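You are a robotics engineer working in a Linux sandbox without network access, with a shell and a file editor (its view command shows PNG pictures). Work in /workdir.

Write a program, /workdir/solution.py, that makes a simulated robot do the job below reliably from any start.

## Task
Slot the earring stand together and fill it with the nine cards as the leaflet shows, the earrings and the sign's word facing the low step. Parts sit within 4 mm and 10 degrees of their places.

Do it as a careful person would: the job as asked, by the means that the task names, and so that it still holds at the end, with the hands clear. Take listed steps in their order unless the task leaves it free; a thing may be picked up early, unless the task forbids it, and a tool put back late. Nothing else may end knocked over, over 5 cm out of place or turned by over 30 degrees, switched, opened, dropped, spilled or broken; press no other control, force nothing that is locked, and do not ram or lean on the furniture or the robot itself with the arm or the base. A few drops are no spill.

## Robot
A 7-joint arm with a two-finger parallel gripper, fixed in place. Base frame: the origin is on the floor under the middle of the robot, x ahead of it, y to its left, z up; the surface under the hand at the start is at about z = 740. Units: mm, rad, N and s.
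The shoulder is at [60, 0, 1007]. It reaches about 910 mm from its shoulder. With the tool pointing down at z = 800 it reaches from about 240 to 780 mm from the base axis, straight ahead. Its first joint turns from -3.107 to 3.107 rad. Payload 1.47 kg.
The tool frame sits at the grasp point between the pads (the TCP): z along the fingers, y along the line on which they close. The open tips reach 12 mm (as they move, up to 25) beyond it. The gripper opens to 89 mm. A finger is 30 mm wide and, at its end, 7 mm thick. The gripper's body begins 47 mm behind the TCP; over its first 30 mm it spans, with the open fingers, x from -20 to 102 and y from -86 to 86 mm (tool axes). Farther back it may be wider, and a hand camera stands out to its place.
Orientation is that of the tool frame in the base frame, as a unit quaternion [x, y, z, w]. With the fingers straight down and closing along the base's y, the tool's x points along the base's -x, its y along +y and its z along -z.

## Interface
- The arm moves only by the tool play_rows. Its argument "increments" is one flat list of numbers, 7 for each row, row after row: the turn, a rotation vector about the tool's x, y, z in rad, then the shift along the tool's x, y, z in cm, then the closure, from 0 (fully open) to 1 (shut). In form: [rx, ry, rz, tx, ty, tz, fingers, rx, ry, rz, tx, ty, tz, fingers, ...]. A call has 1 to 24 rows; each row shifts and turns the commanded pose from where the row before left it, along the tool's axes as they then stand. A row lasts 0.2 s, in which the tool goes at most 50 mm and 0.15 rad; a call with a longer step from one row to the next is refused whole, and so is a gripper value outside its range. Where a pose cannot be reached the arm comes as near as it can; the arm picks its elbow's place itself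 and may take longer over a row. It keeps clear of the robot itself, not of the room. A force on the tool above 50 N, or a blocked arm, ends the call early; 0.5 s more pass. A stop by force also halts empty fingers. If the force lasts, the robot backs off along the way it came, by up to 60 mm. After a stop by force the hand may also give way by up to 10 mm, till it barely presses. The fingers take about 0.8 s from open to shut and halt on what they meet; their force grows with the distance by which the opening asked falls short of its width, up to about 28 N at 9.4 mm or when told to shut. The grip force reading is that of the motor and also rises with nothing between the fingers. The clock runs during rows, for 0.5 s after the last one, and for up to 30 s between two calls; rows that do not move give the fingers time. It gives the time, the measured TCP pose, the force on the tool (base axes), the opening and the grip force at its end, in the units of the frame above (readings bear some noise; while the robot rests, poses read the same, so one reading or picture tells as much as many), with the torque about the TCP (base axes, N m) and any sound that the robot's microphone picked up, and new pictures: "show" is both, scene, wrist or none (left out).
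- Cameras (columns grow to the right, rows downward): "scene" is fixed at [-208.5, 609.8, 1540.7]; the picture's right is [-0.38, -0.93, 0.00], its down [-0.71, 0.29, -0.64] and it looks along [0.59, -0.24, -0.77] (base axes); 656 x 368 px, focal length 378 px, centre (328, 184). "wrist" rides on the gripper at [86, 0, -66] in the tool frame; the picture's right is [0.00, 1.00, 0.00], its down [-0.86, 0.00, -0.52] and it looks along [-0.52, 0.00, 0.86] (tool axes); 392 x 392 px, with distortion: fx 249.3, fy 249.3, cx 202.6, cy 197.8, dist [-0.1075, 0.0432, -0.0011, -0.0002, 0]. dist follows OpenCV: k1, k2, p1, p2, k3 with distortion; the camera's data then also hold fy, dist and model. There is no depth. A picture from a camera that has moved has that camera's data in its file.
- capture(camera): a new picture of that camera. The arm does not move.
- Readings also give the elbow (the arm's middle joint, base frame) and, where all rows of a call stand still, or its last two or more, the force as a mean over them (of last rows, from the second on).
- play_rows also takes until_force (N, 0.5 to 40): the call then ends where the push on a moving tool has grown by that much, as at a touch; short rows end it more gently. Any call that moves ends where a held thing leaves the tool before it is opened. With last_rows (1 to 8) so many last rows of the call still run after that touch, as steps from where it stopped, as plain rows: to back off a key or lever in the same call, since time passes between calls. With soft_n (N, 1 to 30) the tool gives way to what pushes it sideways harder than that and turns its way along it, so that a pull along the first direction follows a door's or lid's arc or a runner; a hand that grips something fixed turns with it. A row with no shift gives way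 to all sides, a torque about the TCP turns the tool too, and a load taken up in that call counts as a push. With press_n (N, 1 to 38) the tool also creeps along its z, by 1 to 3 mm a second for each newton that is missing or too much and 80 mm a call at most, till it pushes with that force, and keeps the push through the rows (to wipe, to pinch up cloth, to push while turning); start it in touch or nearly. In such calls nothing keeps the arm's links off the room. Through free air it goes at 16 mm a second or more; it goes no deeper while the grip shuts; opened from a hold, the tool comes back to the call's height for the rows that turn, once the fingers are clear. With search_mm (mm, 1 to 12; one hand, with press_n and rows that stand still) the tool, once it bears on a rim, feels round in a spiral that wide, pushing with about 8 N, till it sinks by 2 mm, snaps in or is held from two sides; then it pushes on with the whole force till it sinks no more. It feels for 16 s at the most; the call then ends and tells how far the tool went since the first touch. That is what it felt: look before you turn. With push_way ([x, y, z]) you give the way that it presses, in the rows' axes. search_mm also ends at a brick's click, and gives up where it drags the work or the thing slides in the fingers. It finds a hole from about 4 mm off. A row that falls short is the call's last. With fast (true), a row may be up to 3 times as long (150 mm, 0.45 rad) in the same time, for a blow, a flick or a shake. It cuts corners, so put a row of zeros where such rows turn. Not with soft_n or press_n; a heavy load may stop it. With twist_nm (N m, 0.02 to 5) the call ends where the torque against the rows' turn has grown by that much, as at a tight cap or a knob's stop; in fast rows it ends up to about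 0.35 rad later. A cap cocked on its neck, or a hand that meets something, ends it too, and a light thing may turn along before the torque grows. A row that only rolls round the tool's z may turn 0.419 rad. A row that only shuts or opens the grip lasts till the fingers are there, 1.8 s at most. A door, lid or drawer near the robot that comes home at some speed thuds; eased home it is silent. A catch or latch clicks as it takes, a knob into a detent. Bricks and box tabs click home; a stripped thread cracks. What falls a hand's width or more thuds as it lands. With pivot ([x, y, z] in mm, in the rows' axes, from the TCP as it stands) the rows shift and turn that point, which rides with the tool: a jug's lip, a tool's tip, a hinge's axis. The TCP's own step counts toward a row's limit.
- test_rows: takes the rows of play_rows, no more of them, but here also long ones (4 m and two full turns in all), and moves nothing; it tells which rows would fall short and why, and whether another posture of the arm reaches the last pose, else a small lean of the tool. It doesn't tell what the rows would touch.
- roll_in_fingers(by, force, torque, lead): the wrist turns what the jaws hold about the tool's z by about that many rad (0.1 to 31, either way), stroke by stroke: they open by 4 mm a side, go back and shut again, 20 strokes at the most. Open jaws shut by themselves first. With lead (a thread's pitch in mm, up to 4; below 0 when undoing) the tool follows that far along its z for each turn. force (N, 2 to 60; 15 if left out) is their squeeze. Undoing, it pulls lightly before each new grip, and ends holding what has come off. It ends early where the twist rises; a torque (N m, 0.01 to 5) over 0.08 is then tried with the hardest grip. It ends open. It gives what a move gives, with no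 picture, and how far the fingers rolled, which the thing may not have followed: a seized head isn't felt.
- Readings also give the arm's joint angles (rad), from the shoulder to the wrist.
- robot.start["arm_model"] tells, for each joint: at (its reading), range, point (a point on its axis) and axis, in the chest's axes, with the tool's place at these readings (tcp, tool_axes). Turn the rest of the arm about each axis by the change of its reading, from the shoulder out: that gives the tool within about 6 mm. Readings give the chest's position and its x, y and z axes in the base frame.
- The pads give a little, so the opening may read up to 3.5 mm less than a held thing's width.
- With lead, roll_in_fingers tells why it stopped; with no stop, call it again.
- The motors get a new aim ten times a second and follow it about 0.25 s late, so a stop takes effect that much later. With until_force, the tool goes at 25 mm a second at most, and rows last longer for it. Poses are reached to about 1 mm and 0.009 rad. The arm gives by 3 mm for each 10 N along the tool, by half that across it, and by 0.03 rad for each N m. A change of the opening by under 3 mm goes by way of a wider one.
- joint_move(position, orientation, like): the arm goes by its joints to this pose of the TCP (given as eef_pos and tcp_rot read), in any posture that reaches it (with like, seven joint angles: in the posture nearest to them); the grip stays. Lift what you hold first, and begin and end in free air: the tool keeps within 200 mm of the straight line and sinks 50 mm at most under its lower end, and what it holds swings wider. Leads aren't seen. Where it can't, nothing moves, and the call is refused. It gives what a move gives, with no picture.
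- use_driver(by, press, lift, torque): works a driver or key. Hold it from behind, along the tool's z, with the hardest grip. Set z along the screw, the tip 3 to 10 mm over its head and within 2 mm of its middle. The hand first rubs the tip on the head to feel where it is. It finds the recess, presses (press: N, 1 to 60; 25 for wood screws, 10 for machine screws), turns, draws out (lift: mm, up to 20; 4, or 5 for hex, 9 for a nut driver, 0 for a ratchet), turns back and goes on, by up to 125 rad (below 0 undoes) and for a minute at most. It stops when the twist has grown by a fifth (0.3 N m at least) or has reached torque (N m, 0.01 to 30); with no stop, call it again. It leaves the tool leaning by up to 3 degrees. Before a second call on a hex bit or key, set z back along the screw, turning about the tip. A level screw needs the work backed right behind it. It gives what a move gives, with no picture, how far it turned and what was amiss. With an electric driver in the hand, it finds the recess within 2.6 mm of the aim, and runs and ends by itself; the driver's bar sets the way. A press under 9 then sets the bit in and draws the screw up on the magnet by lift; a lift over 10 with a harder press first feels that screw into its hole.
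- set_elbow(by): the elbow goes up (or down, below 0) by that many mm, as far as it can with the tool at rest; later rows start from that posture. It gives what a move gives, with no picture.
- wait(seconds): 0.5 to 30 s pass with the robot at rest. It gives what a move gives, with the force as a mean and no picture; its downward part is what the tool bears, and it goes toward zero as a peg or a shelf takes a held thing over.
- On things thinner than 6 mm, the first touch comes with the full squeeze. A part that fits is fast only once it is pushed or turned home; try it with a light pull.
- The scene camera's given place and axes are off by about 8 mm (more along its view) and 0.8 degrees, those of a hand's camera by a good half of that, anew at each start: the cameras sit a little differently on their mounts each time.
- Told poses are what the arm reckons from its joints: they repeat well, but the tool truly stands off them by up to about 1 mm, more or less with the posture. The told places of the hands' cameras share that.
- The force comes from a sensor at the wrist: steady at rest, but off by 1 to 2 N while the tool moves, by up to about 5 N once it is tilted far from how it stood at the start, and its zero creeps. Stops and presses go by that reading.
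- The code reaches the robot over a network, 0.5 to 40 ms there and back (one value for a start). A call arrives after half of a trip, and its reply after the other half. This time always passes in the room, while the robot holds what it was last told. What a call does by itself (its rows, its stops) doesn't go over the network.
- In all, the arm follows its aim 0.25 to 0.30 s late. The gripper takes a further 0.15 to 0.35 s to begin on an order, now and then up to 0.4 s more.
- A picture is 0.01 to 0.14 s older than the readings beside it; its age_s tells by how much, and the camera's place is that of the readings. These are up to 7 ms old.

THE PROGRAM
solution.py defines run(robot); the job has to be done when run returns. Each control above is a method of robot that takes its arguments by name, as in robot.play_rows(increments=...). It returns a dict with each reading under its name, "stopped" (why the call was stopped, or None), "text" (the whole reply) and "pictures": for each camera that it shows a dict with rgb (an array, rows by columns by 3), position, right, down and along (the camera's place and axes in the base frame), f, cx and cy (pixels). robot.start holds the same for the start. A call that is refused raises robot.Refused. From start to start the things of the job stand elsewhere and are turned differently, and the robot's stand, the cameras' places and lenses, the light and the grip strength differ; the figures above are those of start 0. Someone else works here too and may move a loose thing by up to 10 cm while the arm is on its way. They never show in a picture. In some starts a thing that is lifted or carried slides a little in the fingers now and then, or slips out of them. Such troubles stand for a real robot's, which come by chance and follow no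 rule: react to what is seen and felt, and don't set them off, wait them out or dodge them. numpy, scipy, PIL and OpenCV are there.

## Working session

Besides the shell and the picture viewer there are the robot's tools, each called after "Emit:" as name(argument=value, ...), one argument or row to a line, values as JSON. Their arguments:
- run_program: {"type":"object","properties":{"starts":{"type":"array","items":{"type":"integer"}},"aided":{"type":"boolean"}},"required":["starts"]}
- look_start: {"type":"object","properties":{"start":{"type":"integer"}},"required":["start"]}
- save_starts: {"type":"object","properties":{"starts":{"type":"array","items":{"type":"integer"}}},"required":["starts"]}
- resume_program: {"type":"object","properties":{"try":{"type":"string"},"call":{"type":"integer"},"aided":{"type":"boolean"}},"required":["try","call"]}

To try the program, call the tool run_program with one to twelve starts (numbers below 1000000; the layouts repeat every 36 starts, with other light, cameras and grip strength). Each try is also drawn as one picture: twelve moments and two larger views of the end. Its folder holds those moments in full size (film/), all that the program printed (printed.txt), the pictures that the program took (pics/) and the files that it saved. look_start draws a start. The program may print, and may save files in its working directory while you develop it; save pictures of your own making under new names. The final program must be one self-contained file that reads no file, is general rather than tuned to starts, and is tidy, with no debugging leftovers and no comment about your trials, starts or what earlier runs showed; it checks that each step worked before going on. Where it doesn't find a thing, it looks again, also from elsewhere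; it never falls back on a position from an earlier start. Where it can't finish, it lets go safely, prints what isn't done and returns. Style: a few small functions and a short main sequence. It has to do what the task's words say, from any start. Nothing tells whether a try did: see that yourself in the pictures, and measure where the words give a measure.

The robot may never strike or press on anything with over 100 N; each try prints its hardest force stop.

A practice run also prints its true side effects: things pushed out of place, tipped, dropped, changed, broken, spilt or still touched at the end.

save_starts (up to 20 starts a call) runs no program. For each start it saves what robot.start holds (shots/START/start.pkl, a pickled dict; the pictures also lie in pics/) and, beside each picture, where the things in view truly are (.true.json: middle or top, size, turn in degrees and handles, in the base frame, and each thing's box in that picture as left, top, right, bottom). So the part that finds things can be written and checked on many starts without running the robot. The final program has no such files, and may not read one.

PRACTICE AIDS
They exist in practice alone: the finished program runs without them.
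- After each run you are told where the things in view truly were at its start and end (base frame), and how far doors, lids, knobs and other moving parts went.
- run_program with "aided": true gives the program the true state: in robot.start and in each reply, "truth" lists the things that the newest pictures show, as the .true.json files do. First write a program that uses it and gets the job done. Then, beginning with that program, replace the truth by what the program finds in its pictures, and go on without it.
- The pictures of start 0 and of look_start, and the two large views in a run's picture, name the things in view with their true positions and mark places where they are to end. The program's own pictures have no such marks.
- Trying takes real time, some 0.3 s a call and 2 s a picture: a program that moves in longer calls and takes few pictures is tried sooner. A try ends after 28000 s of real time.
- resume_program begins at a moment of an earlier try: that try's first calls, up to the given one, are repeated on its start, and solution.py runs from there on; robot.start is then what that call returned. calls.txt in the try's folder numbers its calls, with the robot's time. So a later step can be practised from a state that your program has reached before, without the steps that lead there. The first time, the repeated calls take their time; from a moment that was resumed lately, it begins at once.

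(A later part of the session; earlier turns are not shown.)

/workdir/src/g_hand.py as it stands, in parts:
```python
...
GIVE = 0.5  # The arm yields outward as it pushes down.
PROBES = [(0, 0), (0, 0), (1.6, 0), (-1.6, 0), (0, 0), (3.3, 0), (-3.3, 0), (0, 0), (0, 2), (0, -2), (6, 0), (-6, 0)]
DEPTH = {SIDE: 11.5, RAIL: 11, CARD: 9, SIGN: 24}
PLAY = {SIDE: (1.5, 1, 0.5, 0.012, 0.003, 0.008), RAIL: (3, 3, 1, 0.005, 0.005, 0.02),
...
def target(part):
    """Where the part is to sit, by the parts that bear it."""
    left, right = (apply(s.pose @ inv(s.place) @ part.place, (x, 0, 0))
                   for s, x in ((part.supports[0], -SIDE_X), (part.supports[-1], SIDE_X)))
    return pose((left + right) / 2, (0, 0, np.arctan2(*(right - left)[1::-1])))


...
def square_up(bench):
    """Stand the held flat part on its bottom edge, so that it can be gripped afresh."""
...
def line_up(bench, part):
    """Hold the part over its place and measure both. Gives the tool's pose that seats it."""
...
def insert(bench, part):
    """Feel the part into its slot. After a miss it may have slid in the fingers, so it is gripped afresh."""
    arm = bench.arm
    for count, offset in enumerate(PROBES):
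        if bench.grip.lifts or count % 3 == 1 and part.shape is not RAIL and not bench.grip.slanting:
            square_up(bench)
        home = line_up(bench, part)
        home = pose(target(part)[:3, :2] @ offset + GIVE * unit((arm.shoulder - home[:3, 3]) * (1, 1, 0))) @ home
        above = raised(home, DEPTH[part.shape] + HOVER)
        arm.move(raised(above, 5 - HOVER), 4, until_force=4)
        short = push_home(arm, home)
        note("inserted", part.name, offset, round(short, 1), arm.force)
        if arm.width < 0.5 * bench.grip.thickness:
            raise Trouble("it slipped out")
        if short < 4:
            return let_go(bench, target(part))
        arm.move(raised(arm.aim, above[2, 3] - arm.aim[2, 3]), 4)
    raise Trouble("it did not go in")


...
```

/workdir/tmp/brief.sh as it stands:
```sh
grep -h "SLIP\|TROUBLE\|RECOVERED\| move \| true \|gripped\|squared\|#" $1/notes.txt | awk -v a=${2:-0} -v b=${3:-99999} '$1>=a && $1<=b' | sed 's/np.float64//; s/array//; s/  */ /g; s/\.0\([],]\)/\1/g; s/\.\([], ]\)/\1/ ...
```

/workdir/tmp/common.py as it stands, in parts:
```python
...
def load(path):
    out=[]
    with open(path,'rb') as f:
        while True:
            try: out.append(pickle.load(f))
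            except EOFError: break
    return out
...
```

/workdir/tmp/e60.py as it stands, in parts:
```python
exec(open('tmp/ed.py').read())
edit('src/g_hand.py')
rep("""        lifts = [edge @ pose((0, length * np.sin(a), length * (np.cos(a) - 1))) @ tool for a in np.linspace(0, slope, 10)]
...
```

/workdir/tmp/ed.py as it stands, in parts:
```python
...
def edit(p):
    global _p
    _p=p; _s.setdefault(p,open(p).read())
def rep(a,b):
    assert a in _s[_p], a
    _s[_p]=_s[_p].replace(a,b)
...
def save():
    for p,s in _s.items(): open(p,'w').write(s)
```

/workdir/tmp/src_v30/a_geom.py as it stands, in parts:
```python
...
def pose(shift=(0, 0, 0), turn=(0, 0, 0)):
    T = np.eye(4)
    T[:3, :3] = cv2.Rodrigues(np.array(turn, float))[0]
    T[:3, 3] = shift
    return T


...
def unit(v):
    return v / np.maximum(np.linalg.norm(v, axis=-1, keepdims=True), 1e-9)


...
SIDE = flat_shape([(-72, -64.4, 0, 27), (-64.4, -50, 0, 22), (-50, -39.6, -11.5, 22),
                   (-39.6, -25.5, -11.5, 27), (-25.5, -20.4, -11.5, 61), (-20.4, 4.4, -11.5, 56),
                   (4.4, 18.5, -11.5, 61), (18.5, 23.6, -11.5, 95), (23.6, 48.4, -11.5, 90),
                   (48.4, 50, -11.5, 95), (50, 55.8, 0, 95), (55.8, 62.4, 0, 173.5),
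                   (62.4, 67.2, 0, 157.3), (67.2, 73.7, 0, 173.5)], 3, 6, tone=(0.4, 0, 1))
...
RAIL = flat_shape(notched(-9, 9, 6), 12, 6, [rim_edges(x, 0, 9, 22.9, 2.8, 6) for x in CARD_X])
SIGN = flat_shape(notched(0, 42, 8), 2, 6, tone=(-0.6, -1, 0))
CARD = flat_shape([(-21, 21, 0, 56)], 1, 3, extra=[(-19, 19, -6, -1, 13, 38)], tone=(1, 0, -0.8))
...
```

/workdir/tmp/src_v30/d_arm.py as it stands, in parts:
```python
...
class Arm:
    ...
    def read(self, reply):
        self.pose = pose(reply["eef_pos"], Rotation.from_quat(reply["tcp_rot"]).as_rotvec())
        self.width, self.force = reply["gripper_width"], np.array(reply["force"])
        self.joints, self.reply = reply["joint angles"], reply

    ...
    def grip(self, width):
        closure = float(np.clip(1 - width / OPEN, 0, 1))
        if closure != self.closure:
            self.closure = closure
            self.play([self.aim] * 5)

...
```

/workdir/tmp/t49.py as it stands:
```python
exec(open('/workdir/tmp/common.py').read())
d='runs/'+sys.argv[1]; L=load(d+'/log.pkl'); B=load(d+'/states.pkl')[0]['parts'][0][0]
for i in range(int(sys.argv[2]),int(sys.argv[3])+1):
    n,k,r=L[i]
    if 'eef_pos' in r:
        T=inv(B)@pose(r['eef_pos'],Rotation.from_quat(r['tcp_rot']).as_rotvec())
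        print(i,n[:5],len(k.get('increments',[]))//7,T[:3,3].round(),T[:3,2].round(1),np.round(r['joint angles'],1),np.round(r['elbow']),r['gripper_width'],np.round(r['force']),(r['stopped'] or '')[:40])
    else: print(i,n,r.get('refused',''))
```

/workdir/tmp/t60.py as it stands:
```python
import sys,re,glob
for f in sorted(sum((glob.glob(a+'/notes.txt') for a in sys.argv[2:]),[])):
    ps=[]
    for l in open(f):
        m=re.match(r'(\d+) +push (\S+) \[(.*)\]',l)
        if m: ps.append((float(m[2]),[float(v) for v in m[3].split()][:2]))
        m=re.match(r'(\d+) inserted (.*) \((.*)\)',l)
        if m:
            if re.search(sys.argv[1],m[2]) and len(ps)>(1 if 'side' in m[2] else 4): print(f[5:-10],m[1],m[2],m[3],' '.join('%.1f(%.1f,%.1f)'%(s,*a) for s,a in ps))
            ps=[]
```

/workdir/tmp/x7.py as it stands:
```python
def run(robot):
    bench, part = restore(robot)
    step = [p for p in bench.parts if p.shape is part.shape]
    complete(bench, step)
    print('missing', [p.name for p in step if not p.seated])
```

```bash
cd /workdir && sed -i 's/(1 if .side. in m\[2\] else 4)/int(__import__("os").environ.get("N",4))/' tmp/t60.py && N=0 python tmp/t60.py side runs/032_* runs/040_* runs/044_* | awk '{print $3,$7}' | sort | tr '\n' ' ' | sed 's/left //g; s/right /R/g'; grep -h "hold.*side" runs/044_start16[08]/notes.txt runs/040_start14[68]/notes.txt runs/032_start1[12][45]/notes.txt
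```

```text
-0.1(-0.0,-0.3) -0.1(-0.1,-0.1) -0.1(0.1,-0.4) -0.3(0.1,-0.2) -0.5(-0.1,-0.0) 0.0(-0.1,-0.6) 0.1(-0.1,-0.0) 0.2(-0.3,-0.2) 0.3(-0.6,0.5) 0.5(-0.0,-0.6) 0.5(0.0,-0.6) 0.5(0.4,0.1) 0.6(-0.3,-0.2) 0.6(0.0,-0.1) 0.6(0.1,-0.2) 0.7(-0.1,-0.1) 0.7(-0.1,0.1) 0.7(-0.1,0.5) 0.7(0.3,-0.7) 0.8(-0.0,-0.2) 0.8(-0.1,0.3) 0.8(0.1,-0.0) 0.8(0.4,0.1) 0.9(0.3,-0.0) 0.9(0.6,0.3) 1.0(-0.1,-0.6) 1.0(0.1,-0.1) 1.7(-0.1,-0.1) 10.7(-0.1,-0.2) 22.2(0.3,-0.0) 22.3(-0.3,0.1) 25.5(0.5,-0.2) 31.8(0.4,-0.2) 7.4(0.9,-0.2) 7.7(0.8,-0.0) 8.4(0.8,-0.6) 9.3(1.3,-0.9) R-0.0(-1.0,0.2) R-0.1(-0.5,0.1) R-0.3(-0.1,0.8) R-0.4(-0.3,0.6) R-1.2(0.3,0.2) R0.0(-0.2,0.0) R0.1(-0.0,0.4) R0.3(-0.2,0.2) R0.3(-0.6,0.2) R0.3(0.1,0.2) R0.3(0.4,0.0) R0.4(-0.1,0.2) R0.4(0.0,0.0) R0.4(0.0,0.0) R0.7(0.1,-0.1) R0.7(0.3,0.2) R0.8(-0.1,0.2) R0.8(-0.2,-0.2) R0.9(-0.0,0.3) R0.9(-0.1,-0.4) R0.9(0.2,-0.2) R1.0(-0.1,-0.0) R1.0(-0.1,0.1) R1.1(0.0,0.0) R1.2(0.1,-0.1) R1.2(0.4,0.5) R1.3(0.1,-0.1) R1.5(0.1,-0.1) R1.6(0.0,-0.1) R8.2(1.3,-0.0) 32 hold left side 0.78 0.78 [ 0.2 -0.2 -0.1 -0.  -0.1 -0. ]
48 hold right side 0.78 0.78 [ 0.1  0.1 -0.   0.  -0.   0. ]
70 hold right side 0.79 0.79 [ 0.6 -0.1 -0.2 -0.  -0.2 -0. ]
52 hold left side 0.73 0.73 [-0.2 -0.2  0.1 -0.   0.1 -0. ]
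106 hold right side 0.65 0.65 [-0.  -0.4  1.2  0.1 -0.1  0. ]
124 hold left side 0.69 0.69 [ 0.2 -0.3 -0.1 -0.  -0.1  0. ]
32 hold left side 0.73 0.73 [ 0.5 -0.  -0.2 -0.  -0.2 -0. ]
53 hold right side 0.7 0.7 [-0.1  0.   0.   0.   0.   0. ]
32 hold left side 0.65 0.65 [-0.3 -0.2  0.1 -0.   0.1 -0. ]
49 hold right side 0.78 0.78 [-0.4 -0.   0.2 -0.   0.2 -0. ]
36 hold left side 0.74 0.74 [-0.4 -0.1  0.1 -0.   0.1 -0. ]
58 hold left side 0.63 0.63 [-0.2 -0.2  0.1 -0.   0.1 -0. ]
74 hold right side 0.64 0.64 [-0.  -0.4 -0.  -0.   0.   0. ]
32 hold left side 0.79 0.79 [-0.2  0.1  0.1  0.   0.1  0. ]
54 hold left side 0.79 0.79 [-0.   0.1  0.   0.   0.   0. ]
70 hold right side 0.73 0.73 [-0.8 -0.1  0.3 -0.   0.3  0. ]
```

```bash
cd /workdir && cat > tmp/e61.py <<'E'
exec(open('tmp/ed.py').read())
edit('src/g_hand.py')
rep("""        if bench.grip.lifts or count % 3 == 1 and part.shape is not RAIL and not bench.grip.slanting:
            square_up(bench)
        home = line_up(bench, part)
        home = pose(target(part)[:3, :2] @ offset + GIVE * unit((arm.shoulder - home[:3, 3]) * (1, 1, 0))) @ home
""","""        if bench.grip.lifts or count in REGRIPS[part.shape] and not bench.grip.slanting:
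            square_up(bench)
        home = line_up(bench, part)
        aside = target(part)[:3, :2] @ np.add(offset, (AFT * (part.shape is SIDE), 0))
        home = pose(aside + GIVE * unit((arm.shoulder - home[:3, 3]) * (1, 1, 0))) @ home
""")
rep("""PROBES = [""","""AFT = 1.0  # A side is aimed toward its post: a touch at the tongue's other end would swing it in the fingers.
PROBES = [""")
rep("""DEPTH = {""","""REGRIPS = {SIDE: (4, 10), RAIL: (), CARD: (1, 4, 7, 10), SIGN: (1, 4, 7, 10)}
DEPTH = {""")
save()
E
python tmp/e61.py; cat tmp/slip.py tmp/c1.py; cp -r src tmp/src_v31
```

```text
# ---- practice harness: let a part go in mid-carry
import os as _os
_slipped = set()
_play0 = Arm.play
def _play(self, path, **options):
    p = _bench.held
    if p and not options and p.name in _SLIP and p.name not in _slipped and len(path) > 7:
        _slipped.add(p.name)
        k = _SLIP[p.name] if _SLIP[p.name] is not None else int(_rng.integers(0, min(len(path) - 2, 12)))
        poses = [self.aim] + path[:k + 4]
        steps = [twist(inv(a) @ b) for a, b in zip(poses, poses[1:])]
        rows = [float(v) for i, s in enumerate(steps) for v in (*s[3:], *s[:3] / 10, 1.0 if i < k else 1 - (self.width + 4) / OPEN)]
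        self.robot.play_rows(increments=rows)
        self.read(dict(self.robot.play_rows(increments=[0, 0, 0, 0, 0, 0, 1.0] * 3), stopped='the held thing left the tool'))
        self.aim, self.doubt = self.pose, 25 * self.SCATTER
        note('SLIP', p.name, k, len(path), self.width)
        return False
    return _play0(self, path, **options)
Arm.play = _play
_run1 = run
def run(robot):
    global _rng, _SLIP
    _rng = np.random.default_rng(int(robot.start['pictures']['scene']['rgb'].sum()))
    _SLIP = _choose(_rng)
    _run1(robot)

_spent = {}
_put0, _complete0 = put_in, complete
def put_in(bench, part):
    if _spent.get(part.name, 0) > 140:
        raise Stuck('CAP')
    n = _rec.n
    try:
        _put0(bench, part)
        if part.last_seen is not None: note('RECOVERED', part.name, _spent.get(part.name, 0) + _rec.n - n)
    finally:
        _spent[part.name] = _spent.get(part.name, 0) + _rec.n - n
def complete(bench, step):
    try:
        _complete0(bench, step)
    except Trouble:
        if step[0].shape is not CARD: raise
_inspect0 = inspect
def inspect(bench, part, point):
    r = _inspect0(bench, part, point)
    key = part.name if part.shape is CARD else part.name.split()[-1]
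    note('  true', part.name, [(apply(inv(bench.board.pose), x['centre']).round().tolist(), x['tilt']) for x in _rec.last.get('truth') or [] if key in x['name']],
         'seen', None if part.pose is None else (apply(inv(bench.board.pose) @ part.pose, (part.shape.plate[:, ::2].min(0) + part.shape.plate[:, 1::2].max(0)) / 2).round(), round(np.degrees(np.arccos(np.clip(part.pose[2, 2], -1, 1)))), round(part.pose[2, 1], 2)))
    return r
def _choose(rng):
    names = [n for row in LEAFLET for n in row[::-1]]
    return {n: None for n in [names[rng.integers(0, 4)], names[rng.integers(5, 9)], 'sign']}
```

```bash
cd /workdir && cat src/*.py tmp/dbg.py tmp/slip.py tmp/c1.py > solution.py
```

```text
(no output)
```

Emit:
run_program(
  starts=[172,173,174,175,176,177],
  aided=true,
)

```text
start 172: the program ran to its end; ended at 1311 s after 531 calls; force stops 0; side effects: none; picture: runs/045_start172/film.png
truly, at the start (base frame, mm): stepped side middle [610.0, 334.0, 847.0], turned -45.0 degrees; stepped side middle [674.0, 271.0, 847.0], turned -45.0 degrees; slotted rail middle [340.0, 243.0, 749.0], turned 136.0 degrees; red disc earring card middle [183.0, 544.0, 786.0], turned -45.0 degrees; teal disc earring card middle [266.0, 539.0, 786.0], turned -45.0 degrees; yellow disc earring card middle [101.0, 549.0, 786.0], turned -45.0 degrees; slotted rail middle [567.0, 85.0, 761.0], turned -12.0 degrees; teal drop earring card middle [178.0, 626.0, 786.0], turned -45.0 degrees; yellow drop earring card middle [188.0, 461.0, 786.0], turned -45.0 degrees; red drop earring card middle [227.0, 500.0, 786.0], turned -45.0 degrees; slotted rail middle [568.0, 228.0, 761.0], turned -45.0 degrees; yellow bar earring card middle [144.0, 505.0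, 786.0], turned -45.0 degrees; red bar earring card middle [139.0, 588.0, 786.0], turned -45.0 degrees; teal bar earring card middle [222.0, 583.0, 786.0], turned -45.0 degrees; earrings sign middle [308.0, 654.0, 773.0], turned -45.0 degrees
truly, at the end (base frame, mm): stepped side middle [371.0, 499.0, 851.0], turned -45.0 degrees; stepped side middle [491.0, 378.0, 851.0], turned -45.0 degrees; slotted rail middle [455.0, 463.0, 863.0], turned 135.0 degrees; red disc earring card middle [351.0, 434.0, 823.0], turned -45.0 degrees; teal disc earring card middle [389.0, 396.0, 823.0], turned -45.0 degrees; yellow disc earring card middle [105.0, 494.0, 747.0], turned -45.0 degrees; slotted rail middle [425.0, 432.0, 829.0], turned -45.0 degrees; teal drop earring card middle [382.0, 465.0, 857.0], turned -45.0 degrees; yellow drop earring card middle [421.0, 427.0, 857.0], turned -45.0 degrees; red drop earring card middle [458.0, 389.0, 857.0], turned -45.0 degrees; slotted rail middle [393.0, 400.0, 795.0], turned -45.0 degrees; yellow bar earring card middle [413.0, 497.0, 891.0], turned -45.0 degrees; red bar earring card middle [451.0, 459.0, 891.0], turned -45.0 degrees; teal bar earring card middle [489.0, 420.0, 891.0], turned -45.0 degrees; earrings sign middle [476.0, 484.0, 941.0], turned -45.0 degrees
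yellow disc: it slipped out
yellow disc: there is no room to grip it
red drop: it slipped out
yellow bar: it slipped out
yellow disc: the fingers missed it
yellow disc: the fingers missed it
yellow disc: the fingers missed it
yellow disc: the fingers missed it
yellow disc: the fingers missed it
yellow disc: CAP
yellow disc: CAP
sign: it slipped out
yellow disc: CAP
yellow disc: CAP
yellow disc: CAP
yellow disc: CAP
The work can't go on.
Not done: yellow disc

start 173: the program ran to its end; ended at 1608 s after 605 calls; force stops 0; side effects: none; picture: runs/045_start173/film.png
truly, at the start (base frame, mm): stepped side middle [540.0, 405.0, 847.0], turned -45.0 degrees; stepped side middle [603.0, 342.0, 847.0], turned -45.0 degrees; slotted rail middle [421.0, 223.0, 761.0], turned -45.0 degrees; red disc earring card middle [113.0, 615.0, 786.0], turned -45.0 degrees; teal disc earring card middle [195.0, 610.0, 786.0], turned -45.0 degrees; yellow disc earring card middle [30.0, 620.0, 786.0], turned -45.0 degrees; slotted rail middle [459.0, 261.0, 761.0], turned -45.0 degrees; teal drop earring card middle [107.0, 697.0, 786.0], turned -45.0 degrees; yellow drop earring card middle [117.0, 532.0, 786.0], turned -45.0 degrees; red drop earring card middle [156.0, 571.0, 786.0], turned -45.0 degrees; slotted rail middle [684.0, 293.0, 752.0], turned -136.0 degrees; yellow bar earring card middle [74.0, 576.0, 786.0], turned -45.0 degrees; red bar earring card middle [69.0, 658.0, 786.0], turned -45.0 degrees; teal bar earring card middle [151.0, 653.0, 786.0], turned -45.0 degrees; earrings sign middle [237.0, 725.0, 773.0], turned -45.0 degrees; earring stand board middle [343.0, 491.0, 753.0], turned -45.0 degrees
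truly, at the end (base frame, mm): stepped side middle [300.0, 569.0, 851.0], turned -45.0 degrees; stepped side middle [420.0, 449.0, 851.0], turned -45.0 degrees; slotted rail middle [354.0, 502.0, 829.0], turned -45.0 degrees; red disc earring card middle [280.0, 505.0, 823.0], turned -45.0 degrees; teal disc earring card middle [319.0, 466.0, 823.0], turned -45.0 degrees; yellow disc earring card middle [357.0, 429.0, 823.0], turned -45.0 degrees; slotted rail middle [323.0, 471.0, 795.0], turned -45.0 degrees; teal drop earring card middle [311.0, 536.0, 857.0], turned -45.0 degrees; yellow drop earring card middle [350.0, 497.0, 857.0], turned -45.0 degrees; red drop earring card middle [387.0, 459.0, 857.0], turned -45.0 degrees; slotted rail middle [385.0, 533.0, 863.0], turned -45.0 degrees; yellow bar earring card middle [344.0, 569.0, 892.0], turned -45.0 degrees; red bar earring card middle [380.0, 529.0, 891.0], turned -45.0 degrees; teal bar earring card middle [419.0, 491.0, 891.0], turned -45.0 degrees; earrings sign middle [608.0, 409.0, 768.0], turned -45.0 degrees; earring stand base middle [361.0, 509.0, 761.0], turned -45.0 degrees
yellow disc: it slipped out
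yellow bar: it slipped out
yellow bar: it slipped out
sign: it slipped out
sign: there is no room to grip it
sign: the fingers missed it
sign: the fingers missed it
sign: the fingers missed it
sign: the fingers missed it
sign: CAP
sign: CAP
The work can't go on.
Not done: sign

start 174: the program ran to its end; ended at 1966 s after 720 calls; force stops 0; side effects: none; picture: runs/045_start174/film.png
truly, at the start (base frame, mm): stepped side middle [618.0, 5.0, 847.0], turned -90.0 degrees; stepped side middle [618.0, -85.0, 847.0], turned -90.0 degrees; slotted rail middle [650.0, -165.0, 759.0], turned -161.0 degrees; red disc earring card middle [464.0, 455.0, 786.0], turned -90.0 degrees; teal disc earring card middle [519.0, 393.0, 786.0], turned -90.0 degrees; yellow disc earring card middle [409.0, 517.0, 786.0], turned -90.0 degrees; slotted rail middle [409.0, -17.0, 761.0], turned 121.0 degrees; teal drop earring card middle [519.0, 517.0, 786.0], turned -90.0 degrees; yellow drop earring card middle [409.0, 393.0, 786.0], turned -90.0 degrees; red drop earring card middle [464.0, 393.0, 786.0], turned -90.0 degrees; slotted rail middle [513.0, -40.0, 761.0], turned -90.0 degrees; yellow bar earring card middle [409.0, 455.0, 786.0], turned -90.0 degrees; red bar earring card middle [464.0, 517.0, 786.0], turned -90.0 degrees; teal bar earring card middle [519.0, 455.0, 786.0], turned -90.0 degrees; earrings sign middle [630.0, 445.0, 773.0], turned -90.0 degrees
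truly, at the end (base frame, mm): stepped side middle [564.0, 285.0, 851.0], turned -89.0 degrees; stepped side middle [566.0, 115.0, 851.0], turned -89.0 degrees; slotted rail middle [512.0, 199.0, 795.0], turned -89.0 degrees; red disc earring card middle [505.0, 252.0, 823.0], turned -89.0 degrees; teal disc earring card middle [506.0, 199.0, 823.0], turned -89.0 degrees; yellow disc earring card middle [507.0, 145.0, 823.0], turned -89.0 degrees; slotted rail middle [556.0, 200.0, 829.0], turned 91.0 degrees; teal drop earring card middle [549.0, 254.0, 857.0], turned -89.0 degrees; yellow drop earring card middle [593.0, 254.0, 891.0], turned -89.0 degrees; red drop earring card middle [550.0, 145.0, 857.0], turned -89.0 degrees; slotted rail middle [600.0, 201.0, 863.0], turned -89.0 degrees; yellow bar earring card middle [553.0, 199.0, 858.0], turned -89.0 degrees; red bar earring card middle [594.0, 200.0, 891.0], turned -89.0 degrees; teal bar earring card middle [594.0, 147.0, 891.0], turned -89.0 degrees; earrings sign middle [629.0, 201.0, 941.0], turned -89.0 degrees; earring stand base middle [566.0, 200.0, 761.0], turned -89.0 degrees
teal disc: it slipped out
teal disc: the fingers missed it
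teal disc: the fingers missed it
yellow bar: it slipped out
yellow bar: the fingers missed it
yellow bar: the fingers missed it
teal disc: the fingers missed it
sign: it slipped out
The stand is complete.

start 175: the program ran to its end; ended at 902 s after 377 calls; force stops 0; side effects: none; picture: runs/045_start175/film.png
truly, at the start (base frame, mm): stepped side middle [575.0, 370.0, 847.0], turned -45.0 degrees; stepped side middle [639.0, 306.0, 847.0], turned -45.0 degrees; slotted rail middle [476.0, 105.0, 752.0], turned 142.0 degrees; red disc earring card middle [148.0, 579.0, 786.0], turned -45.0 degrees; teal disc earring card middle [231.0, 574.0, 786.0], turned -45.0 degrees; yellow disc earring card middle [65.0, 584.0, 786.0], turned -45.0 degrees; slotted rail middle [494.0, 226.0, 761.0], turned -45.0 degrees; teal drop earring card middle [143.0, 662.0, 786.0], turned -45.0 degrees; yellow drop earring card middle [153.0, 496.0, 786.0], turned -45.0 degrees; red drop earring card middle [192.0, 535.0, 786.0], turned -45.0 degrees; slotted rail middle [532.0, 264.0, 761.0], turned -45.0 degrees; yellow bar earring card middle [109.0, 540.0, 786.0], turned -45.0 degrees; red bar earring card middle [104.0, 623.0, 786.0], turned -45.0 degrees; teal bar earring card middle [187.0, 618.0, 786.0], turned -45.0 degrees; earrings sign middle [272.0, 689.0, 773.0], turned -45.0 degrees; earring stand base middle [396.0, 474.0, 761.0], turned -45.0 degrees
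truly, at the end (base frame, mm): stepped side middle [336.0, 534.0, 851.0], turned -45.0 degrees; stepped side middle [456.0, 414.0, 851.0], turned -45.0 degrees; slotted rail middle [421.0, 499.0, 863.0], turned -45.0 degrees; red disc earring card middle [316.0, 470.0, 823.0], turned -45.0 degrees; teal disc earring card middle [354.0, 432.0, 823.0], turned -45.0 degrees; yellow disc earring card middle [392.0, 394.0, 823.0], turned -45.0 degrees; slotted rail middle [390.0, 468.0, 829.0], turned -45.0 degrees; teal drop earring card middle [348.0, 501.0, 857.0], turned -45.0 degrees; yellow drop earring card middle [385.0, 463.0, 857.0], turned -45.0 degrees; red drop earring card middle [424.0, 425.0, 857.0], turned -45.0 degrees; slotted rail middle [358.0, 436.0, 795.0], turned -45.0 degrees; yellow bar earring card middle [378.0, 533.0, 891.0], turned -45.0 degrees; red bar earring card middle [417.0, 495.0, 891.0], turned -45.0 degrees; teal bar earring card middle [454.0, 457.0, 891.0], turned -45.0 degrees; earrings sign middle [442.0, 519.0, 941.0], turned -45.0 degrees; earring stand base middle [396.0, 474.0, 761.0], turned -45.0 degrees
teal disc: it slipped out
teal bar: it slipped out
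sign: it slipped out
The stand is complete.

start 176: the program ran to its end; ended at 1368 s after 550 calls; force stops 0; side effects: none; picture: runs/045_start176/film.png
truly, at the start (base frame, mm): stepped side middle [469.0, 405.0, 847.0], turned -45.0 degrees; stepped side middle [532.0, 342.0, 847.0], turned -45.0 degrees; slotted rail middle [284.0, 248.0, 758.0], turned 126.0 degrees; red disc earring card middle [42.0, 615.0, 786.0], turned -45.0 degrees; teal disc earring card middle [125.0, 610.0, 786.0], turned -45.0 degrees; yellow disc earring card middle [-41.0, 620.0, 786.0], turned -45.0 degrees; slotted rail middle [320.0, 315.0, 761.0], turned 135.0 degrees; teal drop earring card middle [37.0, 697.0, 786.0], turned -45.0 degrees; yellow drop earring card middle [47.0, 532.0, 786.0], turned -45.0 degrees; red drop earring card middle [86.0, 571.0, 786.0], turned -45.0 degrees; slotted rail middle [426.0, 299.0, 761.0], turned -45.0 degrees; yellow bar earring card middle [3.0, 576.0, 786.0], turned -45.0 degrees; red bar earring card middle [-2.0, 658.0, 786.0], turned -45.0 degrees; teal bar earring card middle [81.0, 653.0, 786.0], turned -45.0 degrees; earrings sign middle [166.0, 725.0, 773.0], turned -45.0 degrees; earring stand base middle [290.0, 509.0, 761.0], turned -45.0 degrees
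truly, at the end (base frame, mm): stepped side middle [231.0, 570.0, 851.0], turned -45.0 degrees; stepped side middle [351.0, 450.0, 851.0], turned -45.0 degrees; slotted rail middle [315.0, 534.0, 863.0], turned 135.0 degrees; red disc earring card middle [211.0, 505.0, 823.0], turned -45.0 degrees; teal disc earring card middle [249.0, 467.0, 823.0], turned -45.0 degrees; yellow disc earring card middle [287.0, 429.0, 823.0], turned -45.0 degrees; slotted rail middle [253.0, 472.0, 795.0], turned 135.0 degrees; teal drop earring card middle [241.0, 536.0, 857.0], turned -45.0 degrees; yellow drop earring card middle [279.0, 499.0, 857.0], turned -45.0 degrees; red drop earring card middle [317.0, 461.0, 857.0], turned -45.0 degrees; slotted rail middle [284.0, 503.0, 829.0], turned -45.0 degrees; yellow bar earring card middle [273.0, 568.0, 891.0], turned -45.0 degrees; red bar earring card middle [310.0, 530.0, 891.0], turned -45.0 degrees; teal bar earring card middle [348.0, 492.0, 891.0], turned -45.0 degrees; earrings sign middle [336.0, 555.0, 941.0], turned -45.0 degrees; earring stand base middle [290.0, 510.0, 761.0], turned -45.0 degrees
red disc: it slipped out
yellow bar: it slipped out
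yellow bar: the fingers missed it
sign: it slipped out
The stand is complete.

start 177: the program ran to its end; ended at 1353 s after 532 calls; force stops 0; side effects: none; picture: runs/045_start177/film.png
truly, at the start (base frame, mm): stepped side middle [504.0, 441.0, 847.0], turned -45.0 degrees; stepped side middle [568.0, 377.0, 847.0], turned -45.0 degrees; slotted rail middle [385.0, 258.0, 761.0], turned -45.0 degrees; red disc earring card middle [77.0, 650.0, 786.0], turned -45.0 degrees; teal disc earring card middle [160.0, 645.0, 786.0], turned -45.0 degrees; yellow disc earring card middle [-5.0, 655.0, 786.0], turned -45.0 degrees; slotted rail middle [424.0, 296.0, 761.0], turned -45.0 degrees; teal drop earring card middle [72.0, 733.0, 786.0], turned -45.0 degrees; yellow drop earring card middle [82.0, 567.0, 786.0], turned -45.0 degrees; red drop earring card middle [121.0, 606.0, 786.0], turned -45.0 degrees; slotted rail middle [462.0, 334.0, 761.0], turned -45.0 degrees; yellow bar earring card middle [38.0, 611.0, 786.0], turned -45.0 degrees; red bar earring card middle [33.0, 694.0, 786.0], turned -45.0 degrees; teal bar earring card middle [116.0, 689.0, 786.0], turned -45.0 degrees; earrings sign middle [202.0, 760.0, 773.0], turned -45.0 degrees; earring stand base middle [325.0, 544.0, 761.0], turned -45.0 degrees
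truly, at the end (base frame, mm): stepped side middle [265.0, 604.0, 851.0], turned -45.0 degrees; stepped side middle [385.0, 484.0, 851.0], turned -45.0 degrees; slotted rail middle [350.0, 569.0, 863.0], turned -45.0 degrees; red disc earring card middle [245.0, 540.0, 823.0], turned -45.0 degrees; teal disc earring card middle [283.0, 503.0, 823.0], turned -45.0 degrees; yellow disc earring card middle [321.0, 465.0, 823.0], turned -45.0 degrees; slotted rail middle [318.0, 538.0, 829.0], turned -45.0 degrees; teal drop earring card middle [276.0, 571.0, 857.0], turned -45.0 degrees; yellow drop earring card middle [314.0, 533.0, 857.0], turned -45.0 degrees; red drop earring card middle [352.0, 495.0, 857.0], turned -45.0 degrees; slotted rail middle [287.0, 507.0, 795.0], turned -45.0 degrees; yellow bar earring card middle [307.0, 603.0, 891.0], turned -45.0 degrees; red bar earring card middle [474.0, 411.0, 770.0], turned 135.0 degrees; teal bar earring card middle [383.0, 526.0, 891.0], turned -45.0 degrees; earrings sign middle [370.0, 589.0, 941.0], turned -45.0 degrees
yellow disc: it slipped out
red bar: it slipped out
red bar: the fingers met something
red bar: the fingers missed it
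red bar: the fingers missed it
red bar: CAP
red bar: CAP
red bar: CAP
sign: it slipped out
red bar: CAP
red bar: CAP
red bar: CAP
red bar: CAP
The work can't go on.
Not done: red bar
```

```bash
cd /workdir; grep -h "cards \|matches" runs/045_start174/notes.txt | cut -c1-160; sh tmp/brief.sh runs/045_start174 | grep -v "push on the tool" | head -70; cat tmp/show.py | head -30
```

```text
26 cards [0 8 4 5 2 6 7 3 1] [0.84 0.78 0.84 0.78 0.74 0.83 0.65 0.61 0.6 ]
155 matches teal disc [0. 0. 0. 0.] [0. 0. 0. 0. 0. 0. 0. 0. 0.] [ 0.  -0.1 -0.1  0. ]
182 matches teal disc [0. 0. 0. 0.] [0. 0. 0. 0. 0. 0. 0. 0. 0.] [ 0.  -0.1 -0.1  0. ]
315 matches yellow bar [0. 0. 0. 0.] [0. 0. 0. 0. 0. 0. 0. 0. 0.] [-0.1  0.   0.  -0.1]
315 matches teal disc [0. 0. 0. 0.] [0. 0. 0. 0. 0. 0. 0. 0. 0.] [-0.01  0.    0.   -0.  ]
344 matches yellow bar [0. 0. 0. 0.] [0. 0. 0. 0. 0. 0. 0. 0. 0.] [ 0.  -0.1 -0.1  0. ]
364 matches teal disc [0. 0. 0. 0.] [0. 0. 0. 0. 0. 0. 0. 0. 0.] [ 0.   -0.1  -0.07  0.  ]
364 matches yellow bar [0. 0. 0. 0.] [0. 0. 0. 0. 0. 0. 0. 0. 0.] [-0.06  0.03  0.32  0.17]
393 matches teal disc [0. 0. 0. 0.] [0. 0. 0. 0. 0. 0. 0. 0. 0.] [ 0.  -0.1 -0.1  0. ]
419 matches teal disc [0.   0.78 0.76 0.  ] [0.  0.8 0.  0.  0.  0.5 0.4 0.  0. ] [ 0.   -0.1   0.22  0.  ]
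442 matches teal disc [0.79 0.   0.   0.76] [0.  0.8 0.  0.  0.  0.5 0.4 0.  0. ] [-0.1   0.    0.    0.23]
504 matches yellow bar [0. 0. 0. 0.] [0. 0. 0. 0. 0. 0. 0. 0. 0.] [0. 0. 0. 0.]
532 matches yellow bar [0.34 0.   0.   0.37] [0.4 0.  0.  0.  0.5 0.  0.  0.  0.4] [-0.1   0.    0.    0.25]
554 matches yellow bar [0.   0.4  0.34 0.  ] [0.4 0.  0.  0.  0.5 0.  0.  0.  0.4] [ 0.    0.23 -0.1   0.  ]
650 matches yellow drop [0.   0.02 0.02 0.  ] [0. 0. 0. 0. 0. 0. 0. 0. 0.] [ 0.35 -0.04 -0.08 -0.1 ]
672 matches yellow drop [0.   0.34 0.29 0.  ] [0.3 0.  0.  0.  0.3 0.  0.  0.  0.4] [ 0.    0.24 -0.1   0.  ]
694 matches yellow drop [0.36 0.   0.   0.3 ] [0.3 0.  0.  0.  0.4 0.  0.  0.  0.4] [ 0.22  0.    0.   -0.09]
82 RECOVERED low rail 23
137 # play_rows 329.9 ['heard: thud']
138 SLIP teal disc 6 18 0.0
138 TROUBLE it slipped out
155 true teal disc [([-132, -78, 2], 90)] seen (([-132, -79, 7]), 89, (1.0))
155 move teal disc 2.54 2.0 10 [ 271 -91 39 -58 -139 61]
163 gripped teal disc 0.0 2.54 11
165 TROUBLE the fingers missed it
182 true teal disc [([-132, -61, 2], 90)] seen (([-132, -62, 7]), 92, (1.0))
182 move teal disc 2.54 2.0 10 [ 242 -120 1 -45 18 -42]
189 # play_rows 477.8 ['stopped in row 3: the held thing left the tool
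190 gripped teal disc 0.0 2.54 11
192 TROUBLE the fingers missed it
296 SLIP yellow bar 0 31 0.0
296 TROUBLE it slipped out
315 true yellow bar [([-250, -156, 32], 11)] seen (([-132, -42, 7]), 91, (1.0))
315 move yellow bar 2.54 2.0 10 [ 242 -120 1 -45 18 -42]
324 gripped yellow bar 0.0 2.54 11
326 TROUBLE the fingers missed it
344 true yellow bar [([-250, -156, 32], 11)] seen (([-132, -39, 7]), 91, (1.0))
344 move yellow bar 2.54 2.0 10 [ 242 -120 1 -45 18 -42]
352 gripped yellow bar 0.0 2.54 11
354 TROUBLE the fingers missed it
364 true teal disc [([-133, -26, 2], 90)] seen (([-133, -27, 7]), 92, (1.0))
364 move teal disc 2.54 2.0 10 [ 271 -91 39 -58 -139 61]
373 # play_rows 978.1 ['stopped in row 6: the held thing left the tool
373 gripped teal disc 0.0 2.54 11
375 TROUBLE the fingers missed it
393 true teal disc [([-134, -11, 2], 90)] seen (([-134, -12, 6]), 89, (1.0))
393 move teal disc 2.67 2.0 10 [ 238 -116 15 -98 2 -68]
402 gripped teal disc 2.0 2.67 11
419 true teal disc [([264, -102, 2], 90)] seen (([ 265, -102, 1]), 90, (-1.0))
419 move teal disc 1.11 16 0 [ 200 30 15 0 -127 127]
426 gripped teal disc 16.5 1.11 1
442 true teal disc [([200, 0, 16], 90)] seen (([201, -1, 15]), 91, (-1.0))
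449 gripped teal disc 2.0 1.13 11
456 squared [ 0.2 0.8 -0 ]
459 gripped teal disc 2.0 1.13 1
468 RECOVERED teal disc 172
477 true yellow bar [([-250, -156, 32], 11)] seen None
493 true yellow bar [([-250, -156, 32], 11)] seen None
504 true yellow bar [([-250, -156, 32], 11)] seen (([ -7, -11, 113]), 90, (0.13))
504 move yellow bar 1.31 2.0 0 [ 278 -124 15 -65 -63 2]
514 gripped yellow bar 2.0 1.31 1
532 true yellow bar [([-250, -156, 32], 11)] seen (([ 267, -110, 1]), 89, (-1.0))
532 move yellow bar 1.04 26 0 [ 290 30 15 0 -127 127]
539 gripped yellow bar 22.0 1.04 1
554 true yellow bar [([-250, -156, 32], 11)] seen (([291, 3, 15]), 91, (-1.0))
561 gripped yellow bar 2.0 1.13 11
567 squared [ 1.2 -0.3 -0.4]
570 gripped yellow bar 2.0 1.13 1
580 RECOVERED yellow bar 176
591 SLIP sign 2 23 0.0
591 TROUBLE it slipped out
609 true sign [([-234, 58, 34], 0)] seen (([-234, 57, 35]), 0, (-0.0))
625 RECOVERED sign 44
650 true yellow drop [([-49, 29, 138], 9)] seen (([-250, -153, 34]), 165, (0.26))
650 move yellow drop 1.24 2.0 0 [ 271 -91 39 -58 -139 61]
657 gripped yellow drop 2.0 1.24 1
672 true yellow drop [([-49, 29, 138], 9)] seen (([ 261, -101, 1]), 89, (-1.0))
672 move yellow drop 1.04 22 0 [ 290 30 15 0 -127 127]
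679 gripped yellow drop 26.0 1.04 1
694 true yellow drop [([-49, 29, 138], 9)] seen (([291, -1, 15]), 91, (-1.0))
701 gripped yellow drop 2.0 1.13 11
707 squared [ 1.6 -0.4 -0.5]
710 gripped yellow drop 2.0 1.13 1
719 RECOVERED yellow drop 103
# usage: show.py scale ncols run:call[:n] ...
exec(open('/workdir/tmp/common.py').read())
sc=float(sys.argv[1]); nc=int(sys.argv[2]); ims=[]; d=None
for a in sys.argv[3:]:
    p=a.split(':')
    if p[0]: d=glob.glob(f'/workdir/runs/{p[0].replace("s","_start")}')[0]
    L,F=run_data(d); i=int(p[1])
    fs=[f for f in F if any(c==i for c,_ in f['views']) and f['who']!='find_mount']
    if len(p)>2: fs=[f for f in fs if f['shape'] in p[2].split(',')]
    P=dict(fs[-1]['views'])[i] if fs else None
    v=view_at(L,i,P); im=draw(v,[],sc,flip=False)
    best={}
    for f in fs:
        key=(f['shape'],tuple((f['T'][:3,3]/40).round()))
        if key not in best or f['score']>best[key]['score']: best[key]=f
    for f in best.values():
        col={'STAND':(0,255,0)}.get(f['shape'],(0,0,255) if f['score']>.5 else (255,0,255))
        for u in Trace(v,f['sh'],f['T'],f['blocks'],2).uv: cv2.circle(im,tuple(np.rint(((u+.5)*sc-.5)*16).astype(int)),12,col,-1,cv2.LINE_AA,4)
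    cv2.putText(im,a,(5,20),0,.7,(0,0,255),2); ims.append(im)
sheet(ims,nc,'/workdir/tmp/v.png')
```

```bash
cd /workdir && cat tmp/resume2.py; for s in 172 173 177; do echo == $s; sh tmp/brief.sh runs/045_start$s | grep -v "push on the tool\|CAP\|slipped\|missed" | grep "$( [ $s = 172 ] && echo 'yellow disc' || ([ $s = 173 ] && echo sign || echo 'red bar'))\|TROUBLE\|#" | head -34; done; grep -h -A2 "shut" runs/045_start174/notes.txt | grep -B2 "2.[0-9]* 11$" | grep shut
```

```text
# usage: resume2.py DIR n [script] -> solution that goes on from the first put_in state at or after call n
import sys,glob,pickle,base64
def load(path):
    out=[]
    with open(path,'rb') as f:
        while True:
            try: out.append(pickle.load(f))
            except EOFError: return out
d='runs/'+sys.argv[1]; st=[s for s in load(d+'/states.pkl') if s['n']>=int(sys.argv[2]) and s['at']=='put_in'][0]
src=''.join(open(x).read() for x in sorted(glob.glob('src/*.py')))
src+=f'''
import pickle as _pk, base64 as _b64
def restore(robot):
    st = _pk.loads(_b64.b64decode({base64.b64encode(pickle.dumps(st))!r}))
    robot.start = dict(robot.start); robot.start.setdefault('arm_model', {pickle.load(open(d+'/log.pkl','rb'))[2]['arm_model']!r})
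    b = Bench(robot); b.arm.mount, b.mat, b.arm.closure = st['mount'], st['mat'], st['closure']
    for p, v in zip(b.parts, st['parts']): p.pose, p.seated, p.last_seen, p.face_seen = v
    return b, [p for p in b.parts if p.name == st['name']][0]
'''+open(sys.argv[3] if len(sys.argv)>3 else 'tmp/x7.py').read()+open('tmp/dbg.py').read()
open('solution.py','w').write(src); print(sys.argv[1],st['n'],st['name'])
== 172
127 SLIP yellow disc 3 24 0.0
145 true yellow disc [([-311, -190, -6], 108)] seen (([-311, -191, -2]), 108, (0.95))
145 TROUBLE there is no room to grip it
190 # play_rows 447.0 ['stopped in row 7: the held thing left the tool
304 # play_rows 698.8 ['heard: thud']
349 true yellow disc [([-311, -190, -6], 107)] seen (([-311, -192, -2]), 72, (0.95))
349 move yellow disc 2.74 2.0 10 [ 234 -94 15 -100 43 -100]
358 # play_rows 839.7 ['stopped in row 3: the held thing left the tool
359 gripped yellow disc 0.0 2.74 11
378 true yellow disc [([-303, -190, -6], 107)] seen (([-303, -192, -1]), 72, (0.95))
378 move yellow disc 2.82 2.0 10 [ 234 -94 15 -100 43 -100]
387 # play_rows 920.2 ['stopped in row 4: the held thing left the tool
387 gripped yellow disc 0.0 2.82 11
405 true yellow disc [([-294, -190, -6], 107)] seen (([-294, -192, -2]), 107, (0.95))
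405 move yellow disc 2.74 2.0 10 [ 290 -94 15 -100 -43 100]
415 # play_rows 996.8 ['stopped in row 4: the held thing left the tool
415 gripped yellow disc 0.0 2.74 11
434 true yellow disc [([-286, -190, -6], 107)] seen (([-286, -192, -2]), 73, (0.95))
434 move yellow disc 2.82 2.0 10 [ 234 -94 15 -100 43 -100]
443 # play_rows 1074.4 ['stopped in row 4: the held thing left the tool
443 gripped yellow disc 0.0 2.82 11
461 true yellow disc [([-277, -191, -6], 107)] seen (([-277, -192, -2]), 107, (0.95))
461 move yellow disc 2.74 2.0 10 [ 290 -94 15 -100 -43 100]
468 # play_rows 1148.3 ['stopped in row 3: the held thing left the tool
469 gripped yellow disc 0.0 2.74 11
474 TROUBLE The work can't go on.
484 # play_rows 1181.3 ['heard: thud']
530 TROUBLE The work can't go on.
== 173
313 # play_rows 726.5 ['stopped in row 4: the held thing left the tool
437 # play_rows 1079.9 ['heard: thud']
438 SLIP sign 6 23 0.0
458 true sign [([-231, 14, 0], 90)] seen (([-232, 13, 1]), 91, (1.0))
458 TROUBLE there is no room to grip it
471 true sign [([-231, 14, 0], 90)] seen (([-232, 13, 2]), 91, (1.0))
471 move sign 1.36 42 0 [245 92 16 90 0 0]
478 gripped sign 42.0 1.36 1
495 true sign [([245, 71, 14], 90)] seen (([245, 70, 16]), 91, (1.0))
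495 move sign 1.13 4.0 10 [ 262 -100 0 0 0 0]
503 gripped sign 0.0 1.13 11
526 true sign [([245, 78, 14], 90)] seen (([245, 77, 16]), 91, (1.0))
526 move sign 1.13 4.0 10 [ 262 -100 0 0 0 0]
533 gripped sign 0.0 1.13 11
560 true sign [([245, 88, 14], 90)] seen (([245, 87, 16]), 91, (1.0))
560 move sign 1.13 4.0 10 [ 262 -100 0 0 0 0]
567 # play_rows 1502.4 ['stopped in row 2: the held thing left the tool
568 gripped sign 0.0 1.13 11
592 true sign [([246, 97, 14], 90)] seen (([245, 96, 16]), 90, (1.0))
592 move sign 1.13 4.0 10 [ 262 -100 0 0 0 0]
599 gripped sign 0.0 1.13 11
604 TROUBLE The work can't go on.
== 177
304 # play_rows 730.0 ['heard: thud']
305 SLIP red bar 4 27 0.0
320 true red bar [([-313, -129, 15], 81)] seen (([-314, -128, 20]), 96, (0.99))
320 move red bar 2.54 2.0 10 [ 271 -91 39 -58 -139 61]
331 gripped red bar 2.0 2.54 11
346 true red bar [([263, -102, 3], 90)] seen (([ 263, -102, 1]), 90, (-1.0))
346 move red bar 1.04 26 0 [ 290 30 15 0 -127 127]
353 gripped red bar 26.0 1.04 1
368 true red bar [([289, 1, 17], 90)] seen (([289, 1, 15]), 90, (-1.0))
376 TROUBLE the fingers met something
395 true red bar [([289, 2, 17], 90)] seen (([289, 2, 15]), 90, (-1.0))
403 gripped red bar 0.0 0.93 11
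440 true red bar [([288, 3, 17], 90)] seen (([288, 3, 15]), 90, (-1.0))
440 move red bar 1.04 26 0 [ 200 30 15 0 -127 127]
446 gripped red bar 26.0 1.04 1
460 true red bar [([199, 1, 17], 90)] seen (([199, 2, 15]), 90, (-1.0))
467 # play_rows 1181.0 ['stopped in row 4: the held thing left the tool
467 gripped red bar 0.0 0.93 11
473 TROUBLE The work can't go on.
486 # play_rows 1224.5 ['heard: thud']
531 TROUBLE The work can't go on.
162 shut 0.0 [0.1 0.3 0. ]
189 shut 0.0 [ 0.1  0.2 -0.1]
323 shut 6.8 [-2.   0.5  5.9]
351 shut 0.0 [ 0.1  0.6 -0.1]
372 shut 6.5 [-2.9  0.5  5.5]
401 shut 7.5 [0.  2.5 6.4]
```

```bash
cd /workdir && python tmp/t49.py 045_start173 498 503 | cut -c1-60,95-170; awk '$1>=495 && $1<=503' runs/045_start173/notes.txt | cut -c1-130 | tail -6;  python tmp/t49.py 045_start177 371 376 | cut -c1-60,95-170; python tmp/t49.py 045_start177 399 403 | cut -c1-60,95-170; awk '$1>=369 && $1<=376 || $1>=396 && $1<=403 || $1>=461 && $1<=467' runs/045_start177/notes.txt | cut -c1-130; python tmp/t49.py 045_start174 446 449 | cut -c1-60,95-170; python - <<'E'
exec(open('/workdir/tmp/common.py').read())
for d in sorted(glob.glob('/workdir/runs/04[45]_*')):
    S=load(d+'/states.pkl'); print(d[-3:], S[0]['parts'][0][0][2,3].round(1), S[0]['parts'][1][0][2,3].round(1), S[-1]['parts'][1][0][2,3].round(1), end=' | ')
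E
```

```text
498 play_ 21 [245.  23.  49.] [-0.   0.7 -0.7] [ 0.5  0.6 -00. 1227.] 16.8 [-2.  1. -0.] 
499 capture 
500 play_ 2 [244.  24.  51.] [-0.   0.7 -0.8] [ 0.5  0.6 -0.. 1229.] 16.8 [-2.  1. -0.] 
501 play_ 8 [244.  40.  32.] [-0.   0.7 -0.8] [ 0.5  0.6 -0.. 1212.] 16.8 [-2.  1.  0.] 
502 play_ 5 [244.  40.  33.] [-0.   0.7 -0.8] [ 0.5  0.6 -0.. 1213.] 0.0 [-2.  0.  2.] 
503 play_ 10 [245.  54.  65.] [-0.   0.7 -0.8] [ 0.4  0.6  04. 1224.] 0.0 [-2.  1. -0.] 
495   fit read_sign SIGN 0.43 [ 0.2  0.1 -0.  -0.4 -0.   0.1]
495   true sign [([245.0, 71.0, 14.0], 90)] seen (array([245.,  70.,  16.]), 91, np.float64(1.0))
495 move sign 1.13 4.0 10 [ 262. -100.    0.    0.    0.    0.]
499   fit pick SIGN 0.72 [-0.  -0.1 -0.2 -1.4  0.  -0.1]
502 shut 0.0 [-2.   0.5  1.6]
503 gripped sign 0.0 [-1.5  0.8 -0.1] 18.2 1.13 11
371 joint 0 [283.  -3. 105.] [-0.1  0.2 -1. ] [ 0.9  0.4 -0.. 1259.] 20.4 [0. 0. 0.] 
372 play_ 19 [289. -44.  54.] [ 0.   0.5 -0.8] [ 0.2  0.4  04. 1262.] 20.4 [0. 0. 1.] 
373 capture 
374 play_ 2 [289. -44.  55.] [ 0.   0.5 -0.8] [ 0.2  0.4  0.. 1263.] 20.4 [0. 0. 0.] 
375 play_ 8 [289. -29.  36.] [ 0.   0.5 -0.8] [ 0.2  0.5  0.. 1246.] 20.4 [-0.  0.  1.] stopped in row 8: the force on the tool 
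376 play_ 3 [289. -45.  55.] [ 0.   0.5 -0.8] [ 0.2  0.4  0.. 1263.] 20.4 [0. 0. 0.] 
399 capture 
400 play_ 2 [289. -45.  53.] [ 0.   0.6 -0.8] [ 0.3  0.4  0.. 1263.] 19.6 [0. 0. 0.] 
401 play_ 8 [289. -30.  31.] [ 0.   0.6 -0.8] [ 0.4  0.4  0.. 1248.] 19.6 [0. 0. 0.] 
402 play_ 5 [289. -30.  31.] [ 0.   0.6 -0.8] [ 0.4  0.4  0.. 1248.] 0.0 [-0.  0.  0.] 
403 play_ 10 [289.  -5.  78.] [ 0.   0.6 -0.8] [ 0.2  0.4  02. 1261.] 0.0 [0. 0. 0.] 
373   fit pick CARD 0.69 [-0.8 -0.4 -0.5 -0.1 -0.1 -0.6]
376 TROUBLE the fingers met something
399   fit pick CARD 0.72 [ 0.4  0.3  0.1 -0.3 -0.   0.2]
402 shut 0.0 [-0.2  0.2  0. ]
403 gripped red bar 0.0 [0.2 0.2 0.1] 18.0 0.93 11
463   fit pick CARD 0.67 [-0.4 -0.4 -0.3  0.2 -0.  -0.4]
466 shut 0.0 [-0.1  0.2  0.6]
467    # play_rows 1181.0 ['stopped in row 4: the held thing left the tool; the commanded pose is now the measured one']
467 gripped red bar 0.0 [0.2 0.3 0.7] 17.7 0.93 11
446 play_ 2 [201. -55.  48.] [ 0.   0.7 -0.7] [ 0.8  0.5 -0.. 1256.] 13.5 [0. 0. 0.] 
447 play_ 7 [201. -39.  31.] [ 0.   0.7 -0.7] [ 0.7  0.6 -0.. 1236.] 13.5 [0. 0. 0.] 
448 play_ 5 [201. -39.  32.] [ 0.   0.7 -0.7] [ 0.7  0.6 -0.. 1236.] 5.2 [0. 1. 3.] 
449 play_ 10 [202. -20.  73.] [ 0.   0.7 -0.7] [ 0.8  0.4 -06. 1269.] 2.0 [0. 0. 0.] 
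160 753.3 770.6 771.4 | 161 753.0 770.2 769.9 | 162 752.8 770.3 770.2 | 163 752.5 769.9 769.9 | 164 753.0 770.5 770.7 | 165 752.9 770.3 770.6 | 166 752.5 770.2 770.8 | 167 753.1 770.6 770.3 | 168 752.9 770.4 770.6 | 169 752.9 770.5 770.9 | 170 752.9 770.4 770.6 | 171 753.4 771.0 771.2 | 172 752.8 770.6 771.4 | 173 753.5 771.1 771.8 | 174 752.7 770.5 771.3 | 175 753.7 771.0 771.9 | 176 753.2 771.0 771.2 | 177 753.0 770.7 770.9 | 
```

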